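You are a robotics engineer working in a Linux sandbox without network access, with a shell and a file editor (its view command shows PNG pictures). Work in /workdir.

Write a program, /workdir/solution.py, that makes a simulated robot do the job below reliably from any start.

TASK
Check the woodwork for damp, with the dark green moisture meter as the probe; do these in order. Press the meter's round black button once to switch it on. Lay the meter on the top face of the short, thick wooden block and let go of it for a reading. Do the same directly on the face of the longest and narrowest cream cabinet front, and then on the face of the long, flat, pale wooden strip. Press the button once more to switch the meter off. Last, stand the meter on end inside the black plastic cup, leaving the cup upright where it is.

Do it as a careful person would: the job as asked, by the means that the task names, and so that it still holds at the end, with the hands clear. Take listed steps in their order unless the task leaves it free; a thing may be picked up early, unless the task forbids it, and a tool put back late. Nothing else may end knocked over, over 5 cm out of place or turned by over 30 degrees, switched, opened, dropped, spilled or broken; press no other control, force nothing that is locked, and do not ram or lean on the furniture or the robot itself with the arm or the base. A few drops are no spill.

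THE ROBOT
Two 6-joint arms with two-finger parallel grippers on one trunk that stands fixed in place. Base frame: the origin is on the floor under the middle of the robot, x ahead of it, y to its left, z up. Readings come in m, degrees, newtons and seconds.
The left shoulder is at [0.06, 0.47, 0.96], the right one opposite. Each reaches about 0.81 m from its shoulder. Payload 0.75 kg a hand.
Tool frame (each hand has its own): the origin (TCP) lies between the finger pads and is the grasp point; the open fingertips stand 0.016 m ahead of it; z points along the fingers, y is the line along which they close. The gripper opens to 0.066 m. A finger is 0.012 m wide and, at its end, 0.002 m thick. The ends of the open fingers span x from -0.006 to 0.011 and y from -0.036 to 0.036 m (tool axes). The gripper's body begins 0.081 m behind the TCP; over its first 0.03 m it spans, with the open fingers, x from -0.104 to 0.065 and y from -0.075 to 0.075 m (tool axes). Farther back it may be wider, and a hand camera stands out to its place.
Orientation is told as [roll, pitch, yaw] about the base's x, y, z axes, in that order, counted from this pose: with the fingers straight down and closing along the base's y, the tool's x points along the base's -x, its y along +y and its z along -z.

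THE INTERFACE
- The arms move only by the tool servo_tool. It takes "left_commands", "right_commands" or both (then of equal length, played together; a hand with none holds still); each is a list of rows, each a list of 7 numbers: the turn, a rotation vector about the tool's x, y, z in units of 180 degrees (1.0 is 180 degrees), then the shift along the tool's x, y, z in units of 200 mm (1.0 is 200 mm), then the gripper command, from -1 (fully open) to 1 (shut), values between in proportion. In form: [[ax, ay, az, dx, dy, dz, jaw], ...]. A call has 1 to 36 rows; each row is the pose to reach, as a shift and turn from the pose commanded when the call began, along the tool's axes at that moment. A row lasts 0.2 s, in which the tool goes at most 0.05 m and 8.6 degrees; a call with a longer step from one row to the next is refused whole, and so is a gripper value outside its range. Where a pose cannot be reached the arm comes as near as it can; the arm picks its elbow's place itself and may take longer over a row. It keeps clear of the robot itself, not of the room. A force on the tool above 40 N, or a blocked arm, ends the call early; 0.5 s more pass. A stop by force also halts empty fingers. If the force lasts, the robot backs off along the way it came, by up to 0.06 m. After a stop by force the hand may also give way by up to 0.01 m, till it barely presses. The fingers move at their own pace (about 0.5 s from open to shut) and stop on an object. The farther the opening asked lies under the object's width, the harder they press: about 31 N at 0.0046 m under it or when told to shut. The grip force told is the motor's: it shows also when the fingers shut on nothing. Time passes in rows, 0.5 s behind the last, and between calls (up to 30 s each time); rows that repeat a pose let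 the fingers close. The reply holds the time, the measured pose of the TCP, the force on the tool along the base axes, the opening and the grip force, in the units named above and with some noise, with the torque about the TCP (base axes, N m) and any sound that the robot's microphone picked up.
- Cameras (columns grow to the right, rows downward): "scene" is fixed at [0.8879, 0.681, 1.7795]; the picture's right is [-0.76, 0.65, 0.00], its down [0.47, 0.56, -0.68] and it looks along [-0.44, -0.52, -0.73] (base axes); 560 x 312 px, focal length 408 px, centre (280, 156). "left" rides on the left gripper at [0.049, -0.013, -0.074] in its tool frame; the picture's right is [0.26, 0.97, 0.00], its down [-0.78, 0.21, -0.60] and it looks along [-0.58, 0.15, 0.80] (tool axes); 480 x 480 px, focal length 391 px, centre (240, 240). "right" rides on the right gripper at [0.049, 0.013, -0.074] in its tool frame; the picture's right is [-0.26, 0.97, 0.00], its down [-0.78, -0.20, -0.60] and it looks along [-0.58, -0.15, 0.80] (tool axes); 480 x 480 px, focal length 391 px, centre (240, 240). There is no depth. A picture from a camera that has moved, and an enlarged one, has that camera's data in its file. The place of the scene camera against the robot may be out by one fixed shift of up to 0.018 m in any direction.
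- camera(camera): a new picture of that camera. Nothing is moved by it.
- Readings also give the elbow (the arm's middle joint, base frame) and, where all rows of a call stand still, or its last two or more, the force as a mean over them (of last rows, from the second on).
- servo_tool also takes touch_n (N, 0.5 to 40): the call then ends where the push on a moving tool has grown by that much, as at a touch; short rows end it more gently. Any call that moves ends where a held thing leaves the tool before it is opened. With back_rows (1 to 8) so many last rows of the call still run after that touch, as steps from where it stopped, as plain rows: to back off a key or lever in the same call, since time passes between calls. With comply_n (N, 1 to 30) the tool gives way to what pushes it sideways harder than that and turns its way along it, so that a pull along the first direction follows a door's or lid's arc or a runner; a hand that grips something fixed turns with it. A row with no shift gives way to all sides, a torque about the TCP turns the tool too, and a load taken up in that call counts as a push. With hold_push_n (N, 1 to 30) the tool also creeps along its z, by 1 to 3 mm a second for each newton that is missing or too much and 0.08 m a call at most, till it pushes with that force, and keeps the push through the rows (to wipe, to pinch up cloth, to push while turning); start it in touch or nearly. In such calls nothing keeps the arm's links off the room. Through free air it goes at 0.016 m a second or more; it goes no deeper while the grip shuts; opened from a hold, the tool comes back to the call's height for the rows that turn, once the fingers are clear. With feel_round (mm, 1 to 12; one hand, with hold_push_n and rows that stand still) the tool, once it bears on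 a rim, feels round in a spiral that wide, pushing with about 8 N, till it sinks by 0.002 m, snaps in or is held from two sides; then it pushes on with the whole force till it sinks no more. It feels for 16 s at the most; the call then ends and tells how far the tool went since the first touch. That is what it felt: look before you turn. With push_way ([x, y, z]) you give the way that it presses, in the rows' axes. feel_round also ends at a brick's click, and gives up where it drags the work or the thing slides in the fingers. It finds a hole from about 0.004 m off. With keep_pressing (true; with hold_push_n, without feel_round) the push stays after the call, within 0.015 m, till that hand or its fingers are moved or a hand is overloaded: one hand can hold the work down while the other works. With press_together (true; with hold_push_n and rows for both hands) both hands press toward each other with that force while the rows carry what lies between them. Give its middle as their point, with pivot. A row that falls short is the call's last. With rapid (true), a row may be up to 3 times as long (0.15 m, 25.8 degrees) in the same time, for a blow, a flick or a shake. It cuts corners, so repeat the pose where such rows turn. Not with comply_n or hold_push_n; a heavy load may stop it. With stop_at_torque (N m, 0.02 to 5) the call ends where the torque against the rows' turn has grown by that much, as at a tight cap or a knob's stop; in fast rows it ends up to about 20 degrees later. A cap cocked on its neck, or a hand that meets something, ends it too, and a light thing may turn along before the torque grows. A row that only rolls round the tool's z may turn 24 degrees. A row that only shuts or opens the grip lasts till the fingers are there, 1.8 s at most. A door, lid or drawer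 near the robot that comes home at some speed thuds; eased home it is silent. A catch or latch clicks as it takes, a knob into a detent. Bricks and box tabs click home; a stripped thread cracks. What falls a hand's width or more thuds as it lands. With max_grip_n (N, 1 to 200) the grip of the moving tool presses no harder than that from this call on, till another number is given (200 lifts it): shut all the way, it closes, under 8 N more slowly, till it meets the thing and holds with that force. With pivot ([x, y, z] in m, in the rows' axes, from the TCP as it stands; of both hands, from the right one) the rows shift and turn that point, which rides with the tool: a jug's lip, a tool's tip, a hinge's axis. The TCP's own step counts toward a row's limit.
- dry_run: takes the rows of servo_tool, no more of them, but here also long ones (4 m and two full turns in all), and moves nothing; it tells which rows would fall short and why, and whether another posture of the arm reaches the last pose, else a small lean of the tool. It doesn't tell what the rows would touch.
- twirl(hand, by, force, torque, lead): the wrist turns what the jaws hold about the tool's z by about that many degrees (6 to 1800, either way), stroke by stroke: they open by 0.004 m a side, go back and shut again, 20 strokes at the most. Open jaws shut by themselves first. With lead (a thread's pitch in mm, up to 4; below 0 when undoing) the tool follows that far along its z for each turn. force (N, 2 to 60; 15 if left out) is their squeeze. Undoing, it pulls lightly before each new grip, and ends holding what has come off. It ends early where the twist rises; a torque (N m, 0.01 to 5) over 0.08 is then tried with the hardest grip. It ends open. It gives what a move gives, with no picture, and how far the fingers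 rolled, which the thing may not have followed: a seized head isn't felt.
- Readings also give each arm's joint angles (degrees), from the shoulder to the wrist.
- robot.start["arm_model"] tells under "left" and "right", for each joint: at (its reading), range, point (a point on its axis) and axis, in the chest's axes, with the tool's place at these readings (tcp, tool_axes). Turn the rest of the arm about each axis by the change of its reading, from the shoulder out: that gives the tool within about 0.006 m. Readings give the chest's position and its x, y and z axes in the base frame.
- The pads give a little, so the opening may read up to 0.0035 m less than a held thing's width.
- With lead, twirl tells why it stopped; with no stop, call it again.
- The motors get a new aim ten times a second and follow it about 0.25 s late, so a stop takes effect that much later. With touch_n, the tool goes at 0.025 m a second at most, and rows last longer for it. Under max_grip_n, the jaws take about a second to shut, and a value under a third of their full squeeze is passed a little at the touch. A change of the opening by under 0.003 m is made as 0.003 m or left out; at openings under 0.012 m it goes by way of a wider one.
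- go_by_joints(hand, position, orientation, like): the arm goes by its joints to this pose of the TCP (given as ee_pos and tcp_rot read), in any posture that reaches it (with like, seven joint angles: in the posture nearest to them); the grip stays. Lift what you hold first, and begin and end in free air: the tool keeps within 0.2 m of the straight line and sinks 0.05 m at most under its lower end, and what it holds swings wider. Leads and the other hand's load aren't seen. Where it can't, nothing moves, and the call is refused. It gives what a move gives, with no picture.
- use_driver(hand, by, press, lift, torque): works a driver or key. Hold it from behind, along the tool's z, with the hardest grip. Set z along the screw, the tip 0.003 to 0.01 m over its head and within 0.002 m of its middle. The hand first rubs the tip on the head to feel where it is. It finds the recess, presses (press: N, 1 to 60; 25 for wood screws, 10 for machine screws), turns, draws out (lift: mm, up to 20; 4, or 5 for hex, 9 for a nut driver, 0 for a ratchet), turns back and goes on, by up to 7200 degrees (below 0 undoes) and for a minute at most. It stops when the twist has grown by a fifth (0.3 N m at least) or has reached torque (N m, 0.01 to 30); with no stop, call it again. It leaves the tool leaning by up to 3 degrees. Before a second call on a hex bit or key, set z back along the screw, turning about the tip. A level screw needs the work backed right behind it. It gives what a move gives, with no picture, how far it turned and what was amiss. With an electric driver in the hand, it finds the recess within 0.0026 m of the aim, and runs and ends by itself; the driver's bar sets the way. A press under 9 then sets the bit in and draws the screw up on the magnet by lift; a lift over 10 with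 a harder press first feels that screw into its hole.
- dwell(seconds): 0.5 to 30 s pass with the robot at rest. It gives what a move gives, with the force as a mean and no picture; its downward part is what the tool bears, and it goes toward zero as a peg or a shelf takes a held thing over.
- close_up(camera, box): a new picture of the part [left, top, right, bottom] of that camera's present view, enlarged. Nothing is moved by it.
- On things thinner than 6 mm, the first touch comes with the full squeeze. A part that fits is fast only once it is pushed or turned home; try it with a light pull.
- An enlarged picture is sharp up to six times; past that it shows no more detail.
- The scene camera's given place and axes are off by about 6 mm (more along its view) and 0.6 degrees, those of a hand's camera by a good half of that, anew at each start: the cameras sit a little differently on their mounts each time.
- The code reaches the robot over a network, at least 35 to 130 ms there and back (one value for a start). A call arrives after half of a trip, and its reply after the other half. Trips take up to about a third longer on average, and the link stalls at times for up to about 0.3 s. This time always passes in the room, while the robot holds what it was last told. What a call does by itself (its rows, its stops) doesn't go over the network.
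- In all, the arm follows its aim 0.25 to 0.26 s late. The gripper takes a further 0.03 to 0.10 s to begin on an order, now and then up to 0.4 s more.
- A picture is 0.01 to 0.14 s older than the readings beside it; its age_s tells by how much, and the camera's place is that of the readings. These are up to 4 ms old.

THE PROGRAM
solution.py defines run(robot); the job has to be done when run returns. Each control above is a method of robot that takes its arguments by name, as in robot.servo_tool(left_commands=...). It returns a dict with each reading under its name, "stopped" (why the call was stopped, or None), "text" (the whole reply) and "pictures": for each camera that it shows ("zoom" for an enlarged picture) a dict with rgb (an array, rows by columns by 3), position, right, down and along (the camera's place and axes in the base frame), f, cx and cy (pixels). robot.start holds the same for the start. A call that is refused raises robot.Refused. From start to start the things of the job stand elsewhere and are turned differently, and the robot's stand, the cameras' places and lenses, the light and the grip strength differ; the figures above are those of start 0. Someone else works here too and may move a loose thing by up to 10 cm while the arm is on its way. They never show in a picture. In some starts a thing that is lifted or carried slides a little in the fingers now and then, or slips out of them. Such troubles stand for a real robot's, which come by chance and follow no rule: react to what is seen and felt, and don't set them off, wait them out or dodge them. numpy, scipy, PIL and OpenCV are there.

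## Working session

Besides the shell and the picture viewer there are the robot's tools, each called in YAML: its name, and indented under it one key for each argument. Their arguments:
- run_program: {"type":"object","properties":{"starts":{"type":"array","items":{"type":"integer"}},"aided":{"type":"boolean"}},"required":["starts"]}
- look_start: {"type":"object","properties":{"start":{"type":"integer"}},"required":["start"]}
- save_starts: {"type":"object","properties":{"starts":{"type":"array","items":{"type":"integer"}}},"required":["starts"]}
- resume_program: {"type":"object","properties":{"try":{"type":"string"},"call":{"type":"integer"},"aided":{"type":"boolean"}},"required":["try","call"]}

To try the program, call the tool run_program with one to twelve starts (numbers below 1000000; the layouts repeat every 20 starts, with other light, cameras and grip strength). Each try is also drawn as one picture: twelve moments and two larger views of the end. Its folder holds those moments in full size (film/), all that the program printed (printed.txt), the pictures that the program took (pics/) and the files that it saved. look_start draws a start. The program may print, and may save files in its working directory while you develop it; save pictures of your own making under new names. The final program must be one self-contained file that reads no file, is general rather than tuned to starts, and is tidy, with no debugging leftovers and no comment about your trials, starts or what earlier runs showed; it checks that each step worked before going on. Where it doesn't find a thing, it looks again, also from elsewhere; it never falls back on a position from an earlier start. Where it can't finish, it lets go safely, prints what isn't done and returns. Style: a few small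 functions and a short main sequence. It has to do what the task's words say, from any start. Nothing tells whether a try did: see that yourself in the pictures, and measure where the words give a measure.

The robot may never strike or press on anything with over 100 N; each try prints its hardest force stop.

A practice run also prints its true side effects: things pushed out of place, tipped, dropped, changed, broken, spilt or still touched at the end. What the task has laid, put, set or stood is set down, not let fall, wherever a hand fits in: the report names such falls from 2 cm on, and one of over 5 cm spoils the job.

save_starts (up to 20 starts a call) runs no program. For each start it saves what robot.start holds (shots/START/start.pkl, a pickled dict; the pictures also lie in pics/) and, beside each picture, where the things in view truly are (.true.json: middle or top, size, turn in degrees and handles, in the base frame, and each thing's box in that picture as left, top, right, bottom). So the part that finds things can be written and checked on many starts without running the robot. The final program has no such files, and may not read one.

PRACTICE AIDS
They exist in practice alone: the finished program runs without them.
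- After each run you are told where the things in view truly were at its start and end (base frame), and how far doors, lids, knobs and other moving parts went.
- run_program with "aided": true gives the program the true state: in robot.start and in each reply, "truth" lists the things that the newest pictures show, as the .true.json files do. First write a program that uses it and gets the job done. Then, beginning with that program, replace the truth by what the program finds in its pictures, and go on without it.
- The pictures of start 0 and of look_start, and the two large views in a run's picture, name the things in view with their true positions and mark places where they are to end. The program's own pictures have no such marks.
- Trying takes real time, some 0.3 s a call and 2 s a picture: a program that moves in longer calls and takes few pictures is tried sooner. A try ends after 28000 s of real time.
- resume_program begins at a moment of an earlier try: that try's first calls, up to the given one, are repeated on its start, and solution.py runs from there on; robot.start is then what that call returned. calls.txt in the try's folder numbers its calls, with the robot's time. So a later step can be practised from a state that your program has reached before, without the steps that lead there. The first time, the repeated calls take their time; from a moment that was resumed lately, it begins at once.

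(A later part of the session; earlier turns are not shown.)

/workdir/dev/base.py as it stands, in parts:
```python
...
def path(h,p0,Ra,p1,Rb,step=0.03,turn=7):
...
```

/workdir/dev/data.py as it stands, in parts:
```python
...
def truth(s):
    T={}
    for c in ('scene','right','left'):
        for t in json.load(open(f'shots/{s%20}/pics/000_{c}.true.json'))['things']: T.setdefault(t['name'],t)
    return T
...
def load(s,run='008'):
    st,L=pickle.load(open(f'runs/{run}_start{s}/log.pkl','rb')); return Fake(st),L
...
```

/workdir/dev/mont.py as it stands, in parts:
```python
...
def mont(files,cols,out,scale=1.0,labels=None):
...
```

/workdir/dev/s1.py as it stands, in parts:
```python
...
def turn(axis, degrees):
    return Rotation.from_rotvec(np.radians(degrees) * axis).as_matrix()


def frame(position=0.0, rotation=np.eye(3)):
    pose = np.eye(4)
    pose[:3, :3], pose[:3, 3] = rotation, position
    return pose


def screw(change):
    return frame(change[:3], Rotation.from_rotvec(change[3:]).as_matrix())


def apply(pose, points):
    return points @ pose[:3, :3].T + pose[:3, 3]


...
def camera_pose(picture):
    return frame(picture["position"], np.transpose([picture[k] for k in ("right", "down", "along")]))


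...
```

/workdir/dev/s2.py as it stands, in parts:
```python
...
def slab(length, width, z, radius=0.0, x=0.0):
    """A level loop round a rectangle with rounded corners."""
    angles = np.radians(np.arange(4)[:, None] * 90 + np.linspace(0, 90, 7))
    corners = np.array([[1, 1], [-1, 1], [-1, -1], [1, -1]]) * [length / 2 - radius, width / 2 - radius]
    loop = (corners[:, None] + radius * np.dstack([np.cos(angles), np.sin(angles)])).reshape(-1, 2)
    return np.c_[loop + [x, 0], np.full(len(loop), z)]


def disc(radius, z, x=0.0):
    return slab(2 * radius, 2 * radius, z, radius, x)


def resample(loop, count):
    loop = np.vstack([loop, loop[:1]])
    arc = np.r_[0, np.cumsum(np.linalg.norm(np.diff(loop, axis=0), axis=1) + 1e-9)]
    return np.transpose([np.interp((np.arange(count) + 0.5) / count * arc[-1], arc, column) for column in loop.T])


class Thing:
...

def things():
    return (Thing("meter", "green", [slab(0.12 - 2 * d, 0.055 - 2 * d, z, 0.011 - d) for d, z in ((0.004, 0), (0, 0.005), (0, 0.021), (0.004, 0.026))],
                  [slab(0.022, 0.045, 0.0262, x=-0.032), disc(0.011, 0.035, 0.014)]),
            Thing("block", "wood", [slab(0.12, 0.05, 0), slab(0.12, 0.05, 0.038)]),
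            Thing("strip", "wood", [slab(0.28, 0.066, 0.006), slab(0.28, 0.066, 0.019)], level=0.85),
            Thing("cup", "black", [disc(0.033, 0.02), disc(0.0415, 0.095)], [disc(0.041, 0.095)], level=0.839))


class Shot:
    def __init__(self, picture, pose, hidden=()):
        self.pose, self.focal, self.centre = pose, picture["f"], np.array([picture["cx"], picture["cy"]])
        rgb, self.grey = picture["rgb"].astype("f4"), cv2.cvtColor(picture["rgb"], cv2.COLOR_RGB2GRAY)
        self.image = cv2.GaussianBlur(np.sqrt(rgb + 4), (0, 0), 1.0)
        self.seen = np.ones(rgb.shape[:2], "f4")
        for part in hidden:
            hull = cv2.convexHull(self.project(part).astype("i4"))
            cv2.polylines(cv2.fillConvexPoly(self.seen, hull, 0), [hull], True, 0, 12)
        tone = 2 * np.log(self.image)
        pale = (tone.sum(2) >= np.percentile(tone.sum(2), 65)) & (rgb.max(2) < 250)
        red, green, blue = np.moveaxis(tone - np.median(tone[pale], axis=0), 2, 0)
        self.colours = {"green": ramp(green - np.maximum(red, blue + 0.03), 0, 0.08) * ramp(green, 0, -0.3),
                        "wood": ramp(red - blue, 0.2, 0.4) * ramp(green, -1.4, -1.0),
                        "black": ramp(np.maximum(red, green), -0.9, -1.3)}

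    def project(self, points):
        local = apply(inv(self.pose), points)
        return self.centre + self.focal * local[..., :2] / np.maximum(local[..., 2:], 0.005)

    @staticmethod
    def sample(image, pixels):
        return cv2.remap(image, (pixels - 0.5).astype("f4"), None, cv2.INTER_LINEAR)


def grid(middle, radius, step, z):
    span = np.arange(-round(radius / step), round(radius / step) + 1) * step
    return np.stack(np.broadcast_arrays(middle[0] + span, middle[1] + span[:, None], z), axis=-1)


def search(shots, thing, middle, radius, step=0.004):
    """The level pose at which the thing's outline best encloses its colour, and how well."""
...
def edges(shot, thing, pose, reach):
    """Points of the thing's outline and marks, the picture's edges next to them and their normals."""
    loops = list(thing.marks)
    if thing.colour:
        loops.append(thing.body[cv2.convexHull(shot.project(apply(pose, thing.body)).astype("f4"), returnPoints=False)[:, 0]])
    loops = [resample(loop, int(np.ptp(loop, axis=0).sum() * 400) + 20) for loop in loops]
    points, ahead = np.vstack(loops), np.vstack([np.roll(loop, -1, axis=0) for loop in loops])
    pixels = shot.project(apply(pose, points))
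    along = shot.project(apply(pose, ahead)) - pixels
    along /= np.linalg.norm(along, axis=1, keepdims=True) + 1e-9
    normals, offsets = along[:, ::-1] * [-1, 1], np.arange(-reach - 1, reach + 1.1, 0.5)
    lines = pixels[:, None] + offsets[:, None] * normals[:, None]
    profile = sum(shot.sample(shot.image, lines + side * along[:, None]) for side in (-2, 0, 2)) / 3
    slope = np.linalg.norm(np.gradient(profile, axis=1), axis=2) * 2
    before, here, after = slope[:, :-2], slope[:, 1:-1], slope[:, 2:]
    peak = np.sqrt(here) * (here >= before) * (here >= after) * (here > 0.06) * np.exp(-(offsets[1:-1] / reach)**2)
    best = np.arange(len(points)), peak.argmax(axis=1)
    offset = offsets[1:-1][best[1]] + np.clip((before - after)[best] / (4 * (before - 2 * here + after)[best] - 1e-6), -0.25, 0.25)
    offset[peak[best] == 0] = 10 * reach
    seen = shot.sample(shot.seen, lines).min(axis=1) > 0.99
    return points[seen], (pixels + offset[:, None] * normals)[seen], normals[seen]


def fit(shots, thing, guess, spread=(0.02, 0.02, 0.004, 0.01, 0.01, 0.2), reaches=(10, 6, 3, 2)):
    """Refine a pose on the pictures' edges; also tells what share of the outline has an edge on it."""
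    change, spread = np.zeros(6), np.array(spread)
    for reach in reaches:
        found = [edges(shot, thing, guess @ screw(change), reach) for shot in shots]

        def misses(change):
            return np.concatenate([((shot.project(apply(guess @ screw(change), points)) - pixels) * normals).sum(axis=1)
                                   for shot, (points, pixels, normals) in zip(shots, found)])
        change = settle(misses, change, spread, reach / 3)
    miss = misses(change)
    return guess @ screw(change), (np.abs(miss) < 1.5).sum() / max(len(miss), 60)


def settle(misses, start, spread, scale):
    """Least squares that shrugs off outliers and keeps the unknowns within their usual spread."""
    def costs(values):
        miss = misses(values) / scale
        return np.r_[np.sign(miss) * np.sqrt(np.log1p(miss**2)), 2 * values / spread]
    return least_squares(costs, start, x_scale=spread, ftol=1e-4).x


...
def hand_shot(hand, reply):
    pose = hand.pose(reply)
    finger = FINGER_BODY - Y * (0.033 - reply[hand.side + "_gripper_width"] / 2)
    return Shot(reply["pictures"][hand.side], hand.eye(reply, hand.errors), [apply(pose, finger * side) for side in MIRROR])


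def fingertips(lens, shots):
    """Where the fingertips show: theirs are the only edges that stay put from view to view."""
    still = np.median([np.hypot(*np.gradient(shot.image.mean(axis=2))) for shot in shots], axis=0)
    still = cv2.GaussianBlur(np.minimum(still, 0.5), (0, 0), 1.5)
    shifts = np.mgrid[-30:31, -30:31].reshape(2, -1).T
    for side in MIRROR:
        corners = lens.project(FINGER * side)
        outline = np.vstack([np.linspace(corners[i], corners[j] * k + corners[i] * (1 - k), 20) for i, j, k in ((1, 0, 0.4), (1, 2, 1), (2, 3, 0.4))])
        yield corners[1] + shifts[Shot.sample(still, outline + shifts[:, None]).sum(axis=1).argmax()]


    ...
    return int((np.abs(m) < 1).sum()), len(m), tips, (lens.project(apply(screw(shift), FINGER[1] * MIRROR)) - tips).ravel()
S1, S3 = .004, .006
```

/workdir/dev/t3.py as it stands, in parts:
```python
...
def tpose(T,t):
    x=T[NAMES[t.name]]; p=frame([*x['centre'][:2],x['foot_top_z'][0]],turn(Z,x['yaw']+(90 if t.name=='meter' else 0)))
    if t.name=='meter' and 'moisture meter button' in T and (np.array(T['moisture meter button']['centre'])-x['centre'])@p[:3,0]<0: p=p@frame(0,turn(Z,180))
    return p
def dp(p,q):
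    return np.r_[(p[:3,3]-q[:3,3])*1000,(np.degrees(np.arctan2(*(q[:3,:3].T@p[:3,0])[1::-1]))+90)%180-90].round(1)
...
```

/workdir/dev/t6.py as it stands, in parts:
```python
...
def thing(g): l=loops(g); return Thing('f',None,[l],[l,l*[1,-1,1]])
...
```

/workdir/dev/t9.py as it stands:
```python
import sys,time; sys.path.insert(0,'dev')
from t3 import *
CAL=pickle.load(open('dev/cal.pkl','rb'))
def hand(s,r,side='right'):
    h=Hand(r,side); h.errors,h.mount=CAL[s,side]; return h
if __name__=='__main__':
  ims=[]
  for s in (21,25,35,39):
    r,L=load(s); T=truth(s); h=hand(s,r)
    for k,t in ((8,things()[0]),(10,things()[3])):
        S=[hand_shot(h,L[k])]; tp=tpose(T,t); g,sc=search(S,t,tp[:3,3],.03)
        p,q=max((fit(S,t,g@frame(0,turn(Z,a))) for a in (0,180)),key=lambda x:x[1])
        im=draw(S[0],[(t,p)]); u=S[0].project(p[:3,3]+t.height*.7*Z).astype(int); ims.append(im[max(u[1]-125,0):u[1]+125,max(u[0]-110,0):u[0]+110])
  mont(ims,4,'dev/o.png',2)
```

View /workdir/dev/o.png

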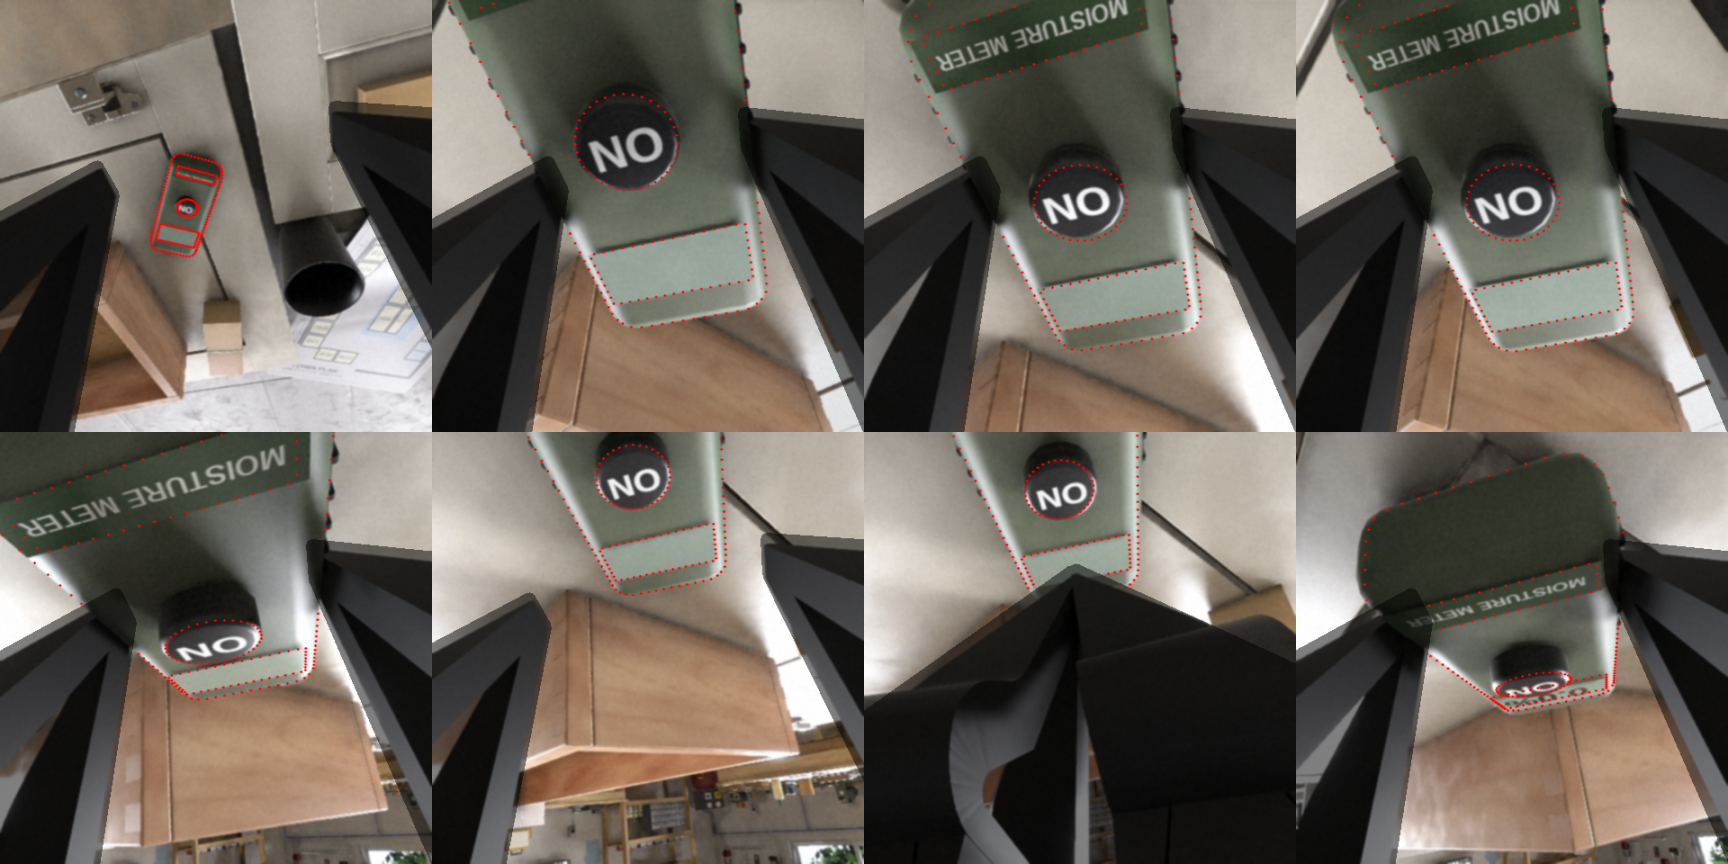

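```bash
cd /workdir; python3 - <<'EOF'
s=open('dev/s2.py').read()
a=s.index('def things():'); b=s.index('class Shot')
s=s[:a]+'''def things():
    rounding = [(0.0063 * (1 - np.cos(a)), 0.013 + side * (0.0067 + 0.0063 * np.sin(a))) for a in np.radians([0, 30, 60, 90]) for side in (-1, 1)]
    return (Thing("meter", "green", [slab(0.12 - 2 * inset, 0.055 - 2 * inset, z, 0.01 - inset) for inset, z in rounding],
                  [slab(0.0224, 0.0448, 0.0268, x=-0.0297), disc(0.0107, 0.035, 0.0148), slab(0.0103, 0.0413, 0.0268, x=0.0502)]),
            Thing("block", "wood", [slab(0.12, 0.05, 0), slab(0.12, 0.05, 0.038)]),
            Thing("strip", "wood", [slab(0.28, 0.066, 0.006), slab(0.28, 0.066, 0.019)], level=0.85),
            Thing("cup", "black", [disc(0.033, 0.02), disc(0.0412, 0.095)], [disc(0.041, 0.095)], level=0.839),
            Thing("front", None, [slab(0.775, 0.24, 0.019)], [slab(0.775, 0.24, 0.019), slab(0.645, 0.11, 0.019)], level=0.839))


'''+s[b:]
s=s.replace("self.image = cv2.GaussianBlur(np.sqrt(rgb + 4), (0, 0), 1.0)","self.image = cv2.GaussianBlur(rgb, (0, 0), 1.0)")
s=s.replace("tone = 2 * np.log(self.image)","tone = np.log(self.image + 6)")
s=s.replace("(here > 0.06)","(here > 0.8)").replace("np.minimum(still, 0.5)","np.minimum(still, 8)")
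a=s.index('def fit('); b=s.index('def settle')
s=s[:a]+'''def fit(shots, thing, guess, spread=(0.02, 0.02, 0.004, 1e-5, 1e-5, 0.2), reaches=(0.009, 0.005, 0.002, 0.001)):
    """Refine a pose on the pictures' edges; also tells what share of the outline has an edge on it."""
    change = np.zeros(6)
    zoom = np.mean([shot.focal / np.linalg.norm(shot.pose[:3, 3] - apply(guess, thing.height * Z)) for shot in shots])
    for reach in np.maximum(np.array(reaches) * zoom, 2):
        found = [edges(shot, thing, guess @ screw(change), reach) for shot in shots]

        def misses(change):
            return np.concatenate([((shot.project(apply(guess @ screw(change), points)) - pixels) * normals).sum(axis=1)
                                   for shot, (points, pixels, normals) in zip(shots, found)])
        change = settle(misses, change, np.array(spread), reach / 3)
    miss = misses(change)
    return guess @ screw(change), (np.abs(miss) < 0.75 * reach).sum() / max(len(miss), 60)


'''+s[b:]
s=s.replace("S1, S3 = .004, .006","S1, S3 = .002, .004")
s+='''

def search_frame(shot, thing, middle, radius, step=0.004):
    """The level pose at which the thing's long lines best lie on edges of the picture."""
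    half = int(0.5 * np.ptp(thing.body[:, 0]) / step) + 8
    plane = grid([0, 0], radius + half * step, step, thing.height)
    lines = np.zeros((2, 2 * half + 1, 2 * half + 1), "f4")
    for loop in thing.marks:
        points = resample(loop, 1000)
        upright = np.abs(np.gradient(points[:, 0])) < 1e-5
        lines[(upright.astype(int), *(points[:, 1::-1] / step + half).round().astype(int).T)] = 1
    best = []
    for yaw in np.arange(0, 180, 1.5):
        pose = frame([*middle[:2], thing.pose[2, 3]], turn(Z, yaw))
        pixels = shot.project(apply(pose, plane))
        flat, seen = np.log(shot.sample(shot.image, pixels) + 6), cv2.erode(shot.sample(shot.seen, pixels), np.ones((5, 5)))
        slopes = [np.minimum(np.linalg.norm(np.gradient(flat, axis=axis), axis=2) * seen, 0.1) for axis in (0, 1)]
        score = sum(cv2.matchTemplate(cv2.GaussianBlur(slopes[k] - slopes[1 - k], (0, 0), 0.8), lines[k], cv2.TM_CCORR) for k in (0, 1))
        row, column = np.unravel_index(score.argmax(), score.shape)
        best.append((pose @ frame(plane[row + half, column + half] * [1, 1, 0]), score.max() / lines.sum() / 0.1))
    return max(best, key=lambda found: found[1])


def skyline(shots, middle, level, radius=0.33, step=0.002):
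    """Points on whatever stands above the level: there the views agree on an edge."""
    found = []
    for z in np.arange(level - 0.04, level + 0.1, 0.004):
        plane = grid(middle, radius, step, z)
        views, seen = [], []
        for shot in shots:
            pixels = shot.project(plane)
            flat = np.log(shot.sample(shot.image, pixels) + 15)
            seen.append(cv2.erode(shot.sample(shot.seen, pixels), np.ones((7, 7))) > 0.99)
            detail = flat - cv2.blur(flat, (5, 5))
            views.append(detail / np.sqrt(cv2.blur((detail**2).sum(axis=2), (7, 7)) + 0.04**2)[..., None] * seen[-1][..., None])
        count = np.sum(seen, axis=0)
        agreement = cv2.blur((sum(views)**2).sum(axis=2) - sum((view**2).sum(axis=2) for view in views), (7, 7))
        found.append(agreement / np.maximum(count * (count - 1), 8))
    found = np.array(found)
    plane[..., 2] = level - 0.04 + 0.004 * found.argmax(axis=0)
    return plane, found.max(axis=0)
'''
open('dev/s2.py','w').write(s)
EOF
cat dev/s1.py dev/s2.py > dev/cur.py
cat > dev/t11.py <<'EOF'
import sys,time; sys.path.insert(0,'dev')
from t9 import *
ims=[]
for s in STARTS:
    r,L=load(s); T=truth(s); h=hand(s,r); out=''
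    for k,t in ((8,things()[0]),(9,things()[1]),(10,things()[3])):
        S=[hand_shot(h,L[k])]; tp=tpose(T,t); g,sc=search(S,t,tp[:3,3]+[.02,0,0],.05)
        p,q=max((fit(S,t,g@frame(0,turn(Z,a))) for a in (0,180)),key=lambda x:x[1]); out+=f' | {t.name} {sc:.2f} {dp(p,tp)[:3+(k<10)]} {q:.2f} {(p[:3,0]@tp[:3,0]>0) if k==8 else ""}'
    t0=time.time(); m=np.array(T['moisture meter']['centre']); b=np.array(T['glued corner block']['centre'])
    P,A=skyline([hand_shot(h,l) for l in L[1:8]],.6*m+.4*b,.858); print(s,out,round(time.time()-t0,1))
    im=cv2.applyColorMap((np.clip((P[...,2]-.82)/.14,0,1)*255).astype('u1'),cv2.COLORMAP_JET); im[A<.3]=0; ims.append(im.transpose(1,0,2)[::-1,::-1].copy())
mont(ims,4,'dev/o.png',1.3,labels=STARTS)
EOF
python3 dev/t11.py
cat > dev/t12.py <<'EOF'
import sys,time; sys.path.insert(0,'dev')
from t9 import *
for s in range(20):
    p=pickle.load(open(f'shots/{s}/start.pkl','rb'))['pictures']['scene']; T=truth(s); sh=Shot(p,camera_pose(p)); out=''; t0=time.time()
    for t in things()[:4]:
        g,sc=search([sh],t,np.array([.55,-.1,0]),.45,.005); out+=f' | {sc:.2f} {dp(g,tpose(T,t))[[0,1,3]].round(0)}'
        if t.name=='strip': st=g
    t1=time.time(); t=things()[4]; g,sc=search_frame(sh,t,st[:3,3],.25); x=T['narrow cabinet front']
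    print(s,out,'| front %.2f'%sc,dp(g,frame(x['centre'],turn(Z,88.5)))[[0,1,3]].round(0),round(t1-t0,1),round(time.time()-t1,1))
EOF
python3 dev/t12.py
```

```text
21  | meter 0.47 [ 1.9 -1.4 -0.5 -0. ] 0.81 True | block 0.81 [ 2.  -0.3 -0.2 -0.1] 0.96  | cup 0.76 [ 1.9 -0.5  3.8] 0.97  3.2
22  | meter 0.50 [-1.6  1.8 -2.1  1.1] 0.78 True | block 0.76 [-2.5  1.2 -2.1  0.3] 0.99  | cup 0.71 [-2.3  2.9  2.4] 0.92  3.1
23  | meter 0.59 [ 7.3 -0.2  0.5 -0.6] 0.85 True | block 0.72 [ 9.3 -0.6  0.7  0.4] 0.97  | cup 0.72 [ 7.9 -0.2  2.7] 0.94  2.9
25  | meter 0.50 [-3.  -0.4  2.3 -0.7] 0.78 True | block 0.83 [-2.5 -0.1 -1.1  0.6] 0.86  | cup 0.72 [-2.8  0.6  3.9] 0.94  3.1
28  | meter 0.46 [4.1 1.6 2.2 0.4] 0.84 True | block 0.78 [ 3.8 -0.2 -0.4 -0.1] 0.71  | cup 0.73 [3.6 0.6 3.2] 0.96  3.2
32  | meter 0.48 [-5.8  2.2 -4.1 -0.7] 0.89 True | block 0.77 [-5.1  1.  -1.3  0. ] 0.97  | cup 0.70 [-4.7  2.5  2.2] 0.93  3.1
35  | meter 0.52 [-0.9  1.1 -0.3 -0.9] 0.83 True | block 0.80 [-0.7  0.5  0.8 -0.2] 0.98  | cup 0.75 [-1.2  1.2  2.7] 0.89  3.1
39  | meter 0.52 [ 1.1  1.   2.2 -0.8] 0.80 True | block 0.77 [ 2.   0.3 -1.  -0.6] 0.93  | cup 0.75 [2.6 1.7 2.3] 0.85  3.1
0  | 0.60 [-17.   1.  -3.] | 0.62 [-272.  430.  -78.] | 0.83 [-18.   5.   1.] | 0.57 [-15.  14. -66.] | front 0.54 [-17.   1.   0.] 1.8 2.0
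1  | 0.68 [ -3. -13.   1.] | 0.60 [ -1. -13.   3.] | 0.81 [ -8. -15.   1.] | 0.60 [ -5. -26. -84.] | front 0.55 [ -3. -11.   0.] 1.8 2.1
2  | 0.54 [ 6. 12.  1.] | 0.45 [-1.  8.  1.] | 0.55 [2. 5. 1.] | 0.54 [ 20.  14. -90.] | front 0.47 [ 3. -3.  0.] 1.8 2.1
3  | 0.42 [-10.  -1.   7.] | 0.58 [-265.  405.    4.] | 0.79 [-8.  0.  1.] | 0.51 [ -5.  -6. -90.] | front 0.53 [-7.  0.  0.] 1.8 2.2
4  | 0.54 [23.  1. -4.] | 0.61 [18.  2. -4.] | 0.58 [22. -1.  1.] | 0.49 [ 25.  -2. -78.] | front 0.44 [23. -8.  0.] 1.7 2.2
5  | 0.56 [  9. -16.  -1.] | 0.63 [-178.  387.  -34.] | 0.80 [  2. -15.   1.] | 0.57 [ 15.  -6. -72.] | front 0.50 [  7. -15.   0.] 1.8 2.1
6  | 0.55 [-14.   4.  -2.] | 0.59 [-318.  228.  -68.] | 0.76 [-18.  20.   1.] | 0.69 [-10.  -6. -84.] | front 0.43 [-21.  56.   2.] 1.7 2.1
7  | 0.66 [9. 0. 2.] | 0.58 [-211.  250.    3.] | 0.79 [ 7. -0.  1.] | 0.58 [ 15. -11. -90.] | front 0.55 [4. 0. 0.] 1.9 2.2
8  | 0.59 [ -5. -18.  -4.] | 0.52 [ -6. -15.   1.] | 0.76 [ -3. -20.   1.] | 0.59 [ 10. -26. -66.] | front 0.44 [ -2. -16.   0.] 1.8 2.2
9  | 0.61 [19. -7.  0.] | 0.69 [15. -6.  4.] | 0.79 [ 17. -15.   1.] | 0.60 [ 30. -21. -72.] | front 0.46 [ 26. -19.   0.] 1.7 2.1
10  | 0.56 [ 8. -3.  0.] | 0.64 [-264.  419.   65.] | 0.81 [ 7. -5.  1.] | 0.60 [ 10.   4. -78.] | front 0.50 [12. -1.  0.] 1.8 2.1
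11  | 0.27 [ 17.  15. -11.] | 0.59 [ 7. 13.  1.] | 0.67 [12.  4.  1.] | 0.48 [ 25.   8. -66.] | front 0.45 [13. -3.  2.] 1.7 2.2
12  | 0.40 [ 1.  8. -7.] | 0.59 [-303.  437.   80.] | 0.61 [-3. -5.  1.] | 0.62 [  0.  -6. -90.] | front 0.52 [ 2. -5.  0.] 1.7 2.1
13  | 0.49 [-10.  -3.   0.] | 0.67 [-10.   3.  -1.] | 0.78 [-13.   5.   1.] | 0.61 [-10.   4. -90.] | front 0.47 [-12.   1.   0.] 1.7 2.0
14  | 0.59 [ 4.  2. -4.] | 0.56 [-4.  1. -3.] | 0.77 [ 2. -1.  1.] | 0.56 [ 20.  -7. -84.] | front 0.45 [ 3. -4.  0.] 1.6 2.1
15  | 0.48 [12. -7. 15.] | 0.58 [-273.  360.   90.] | 0.80 [ 2. -5.  1.] | 0.61 [  5.   9. -90.] | front 0.50 [  3. -13.   0.] 1.8 2.1
16  | 0.51 [-9. -1. -7.] | 0.59 [-9. -1. -4.] | 0.69 [-13.  -0.   1.] | 0.53 [ -5.  -6. -84.] | front 0.49 [-12.  -4.   0.] 1.8 2.2
17  | 0.37 [ -9.  -3. -12.] | 0.44 [-219.  439.   81.] | 0.65 [-3. 15.  1.] | 0.51 [ 15.  14. -78.] | front 0.50 [-2. 12. -2.] 1.7 2.2
18  | 0.65 [  4. -15.  -4.] | 0.62 [-203.  239.  -75.] | 0.82 [ -3. -15.   1.] | 0.65 [  0. -21. -72.] | front 0.53 [  2. -11.   0.] 1.7 2.0
19  | 0.51 [-21.   1.   6.] | 0.64 [-344.  434.   81.] | 0.81 [-18.  -0.   1.] | 0.51 [-15.  29. -78.] | front 0.51 [-17.   4.   0.] 1.6 2.2
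```

View /workdir/dev/o.png

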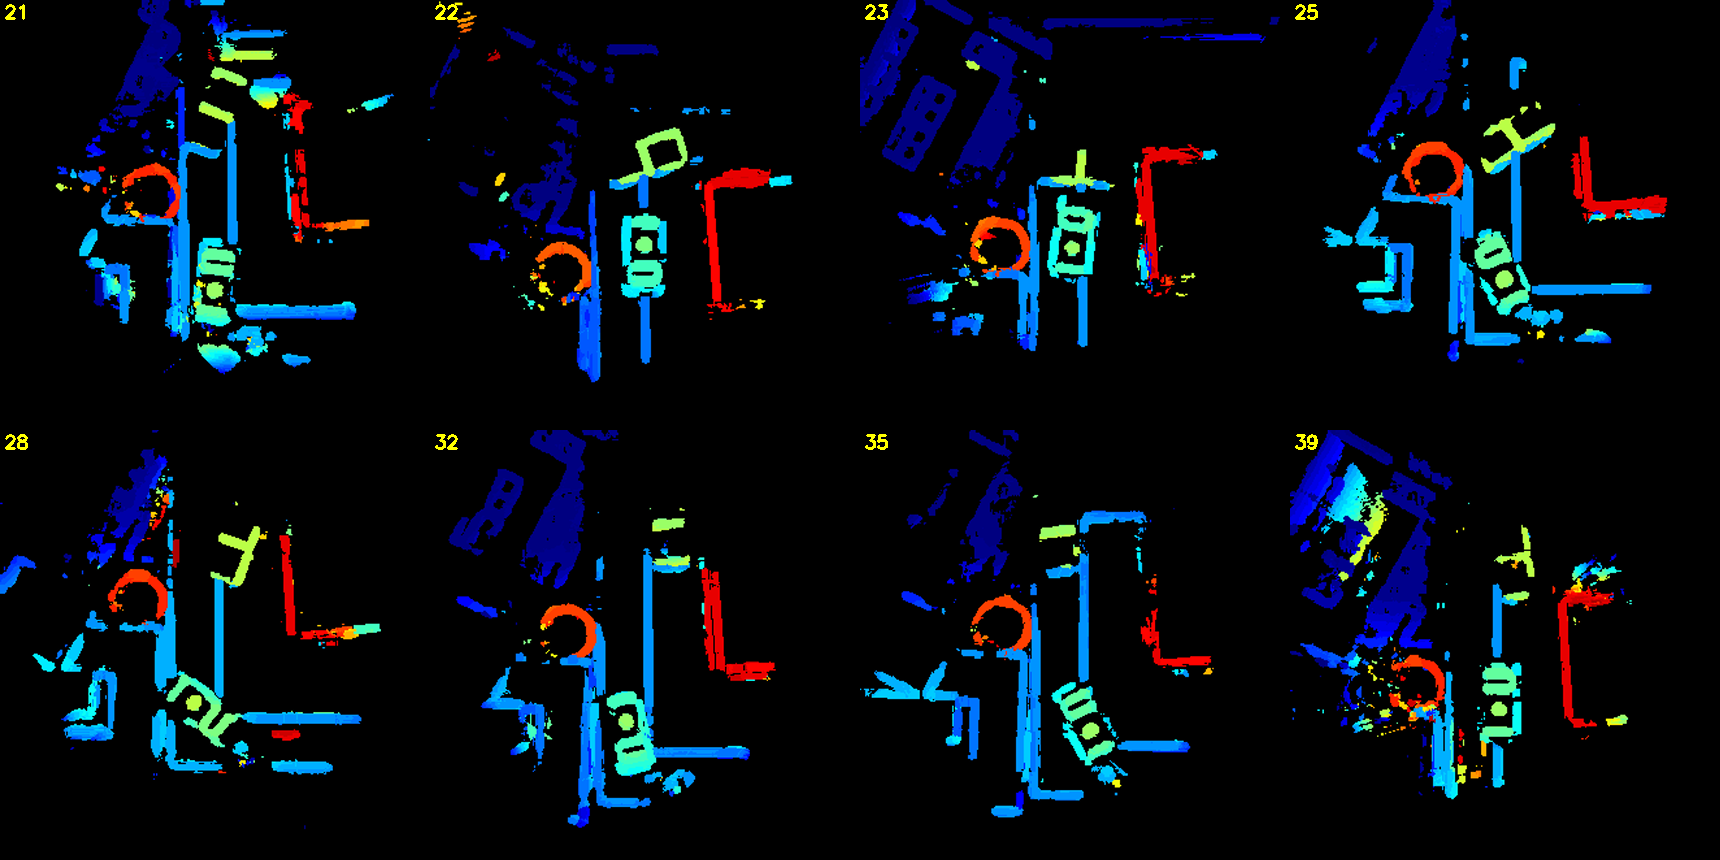

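```bash
cd /workdir; ls; ls dev; cat dev/s1.py
```

```text
dev
pics
runs
shots
solution.py
start0
G.json
ba.py
base.py
cal.pkl
cal1.py
cur.py
data.py
e7.py
em.py
exp1.py
exp2.py
exp3.py
exp4.py
exp5.py
exp6.py
fing.pkl
fits.pkl
fits2.pkl
grip.py
gt.py
m0.png
m1.png
mont.py
o.png
o2.png
o_003_start0.png
o_003_start20.png
o_003_start9.png
plan0.py
r0.png
r1.png
ref.pkl
s1.py
s2.py
t1.py
t10.py
t11.py
t12.py
t2.py
t3.py
t4.py
t5.py
t6.py
t7.py
t8.py
t9.py
tab.py
tri.py
util.py
import itertools

import cv2
import numpy as np
from scipy.optimize import least_squares
from scipy.spatial import cKDTree
from scipy.spatial.transform import Rotation

X, Y, Z = np.eye(3)
UPPER_ARM, FOREARM, WRIST = 0.3059, 0.30, 0.20
TIP = np.array([0.004, 0, 0.014])


def turn(axis, degrees):
    return Rotation.from_rotvec(np.radians(degrees) * axis).as_matrix()


def frame(position=0.0, rotation=np.eye(3)):
    pose = np.eye(4)
    pose[:3, :3], pose[:3, 3] = rotation, position
    return pose


def screw(change):
    return frame(change[:3], Rotation.from_rotvec(change[3:]).as_matrix())


def apply(pose, points):
    return points @ pose[:3, :3].T + pose[:3, 3]


def hinge(point, axis, degrees):
    return frame(point, turn(axis, degrees)) @ frame(-point)


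def attitude(heading, lean):
    """Fingers down and leaning toward the heading, the camera behind them."""
    return turn(Z, heading) @ turn(Y, 180 - lean)


inv = np.linalg.inv


def camera_pose(picture):
    return frame(picture["position"], np.transpose([picture[k] for k in ("right", "down", "along")]))


class Hand:
    def __init__(self, robot, side):
        self.robot, self.side, self.reply, self.jaw = robot, side, robot.start, -1.0
        self.model = robot.start["arm_model"][side]
        self.chest = np.array(robot.start["chest position"])
        self.shoulder = self.chest + self.model["point"][1]
        self.errors = np.zeros(9)
        self.mount = inv(self.pose()) @ camera_pose(robot.start["pictures"][side])

    def read_pose(self, reply):
        tilt = Rotation.from_euler("xyz", reply[self.side + "_tcp_rot"], degrees=True).as_matrix()
        return frame(reply[self.side + "_ee_pos"], tilt @ turn(Y, 180))

    def pose(self, reply=None, errors=None):
        reply, errors = reply or self.reply, self.errors if errors is None else errors
        read, true = frame(self.chest), frame(self.chest)
        for joint, error in zip((0, 1, 3, 4, 5, 6), errors):
            point, axis = np.array(self.model["point"][joint]), np.array(self.model["axis"][joint])
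            angle = reply[self.side + "_joint angles"][joint] - self.model["at"][joint]
            read, true = read @ hinge(point, axis, angle), true @ hinge(point, axis, angle + np.degrees(error))
        return true @ inv(read) @ self.read_pose(reply)

    def eye(self, reply, errors):
        return self.pose(reply, errors) @ frame(TIP) @ screw(np.r_[0, 0, 0, errors[6:]]) @ frame(-TIP) @ self.mount

    def posture(self, pose):
        """The wrist's distance from the shoulder and its three joint angles."""
        wrist = pose[:3, 3] - WRIST * pose[:3, 2] - self.shoulder
        span = np.linalg.norm(wrist)
        bend = np.arccos(min(1, (span**2 + FOREARM**2 - UPPER_ARM**2) / (2 * span * FOREARM)))
        forearm = Rotation.from_euler("yz", [bend - np.arcsin(wrist[2] / span), np.arctan2(wrist[1], wrist[0])])
        m = forearm.as_matrix().T @ pose[:3, :3]
        return span, *np.degrees([np.arctan2(m[1, 2], -m[2, 2]), np.arccos(m[0, 2]), np.arctan2(m[0, 1], -m[0, 0])])

    def slack(self, pose):
        span, roll, pitch, spin = self.posture(pose)
        return min(UPPER_ARM + FOREARM - span, span - 0.3, min(80 - abs(roll), 124 - pitch, pitch - 30, 172 - abs(spin)) / 1000)

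    def way(self, start, goal, pace):
        axis = np.cross(start[:3, 2], goal[:3, 2])
        sine = np.linalg.norm(axis)
        axis, swing = axis / max(sine, 1e-9), np.degrees(np.arctan2(sine, start[:3, 2] @ goal[:3, 2]))
        twist = Rotation.from_matrix((turn(axis, swing) @ start[:3, :3]).T @ goal[:3, :3]).as_rotvec(degrees=True)[2]
        shift, ways = goal[:3, 3] - start[:3, 3], []
        for roll in (twist, twist - np.copysign(360, twist)):
            count = int(max(np.linalg.norm(shift) / pace, np.hypot(swing, roll) / min(7, 250 * pace))) + 1
            ways.append([frame(start[:3, 3] + u * shift, turn(axis, u * swing) @ start[:3, :3] @ turn(Z, u * roll))
                         for u in np.linspace(0, 1, count + 1)])
        way = min(ways, key=lambda w: (np.abs(np.diff([self.posture(p)[3] for p in w])).max() > 180, len(w)))[1:]
        for pose in way[:-1]:
            wrist = pose[:3, 3] - WRIST * pose[:3, 2] - self.shoulder
            room = np.sqrt(max(0.6**2 - wrist[2]**2, 0.01))
            pose[:2, 3] -= wrist[:2] * max(0, 1 - room / np.hypot(*wrist[:2]))
        return way

    def move(self, goal, pace=0.03, **options):
        start = self.pose()
        way = self.way(start, goal, pace)
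        for part in np.array_split(way, (len(way) + 35) // 36):
            steps = inv(start) @ part
            rows = np.c_[Rotation.from_matrix(steps[:, :3, :3]).as_rotvec() / np.pi, steps[:, :3, 3] / 0.2, [self.jaw] * len(part)]
            self.reply = self.robot.servo_tool(**{self.side + "_commands": rows.tolist()}, **options)
            start = part[-1]
            if self.reply["stopped"]:
                return False
        return True

    def park(self):
        self.move(frame(self.shoulder + [0.19, 0, 0.19], attitude(0, 0)))

    def vantages(self, target, distance):
        poses = [frame(target, turn(Z, azimuth) @ turn(Y, 180 - tilt) @ turn(Z, roll)) @ frame(-distance * Z) @ inv(self.mount)
                 for tilt in (8, 18, 28, 36) for azimuth in range(0, 360, 30) for roll in range(0, 360, 30)]
        return [pose for pose in poses if self.slack(pose) > 0.008 and pose[2, 2] < -0.5]


def spread(hand, poses, count):
    traits = np.array([[*(p @ hand.mount)[:3, 2] * 200, *hand.posture(p)[1:] * np.array([0.7, 0.5, 0.7])] for p in poses])
    centres = traits[[np.argmin(traits[:, 2])]]
    for _ in range(count - 1):
        centres = np.vstack([centres, traits[cKDTree(centres).query(traits)[0].argmax()]])
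    chosen = cKDTree(traits).query(centres)[1]
    return sorted((poses[i] for i in chosen), key=lambda p: hand.posture(p)[3])
```

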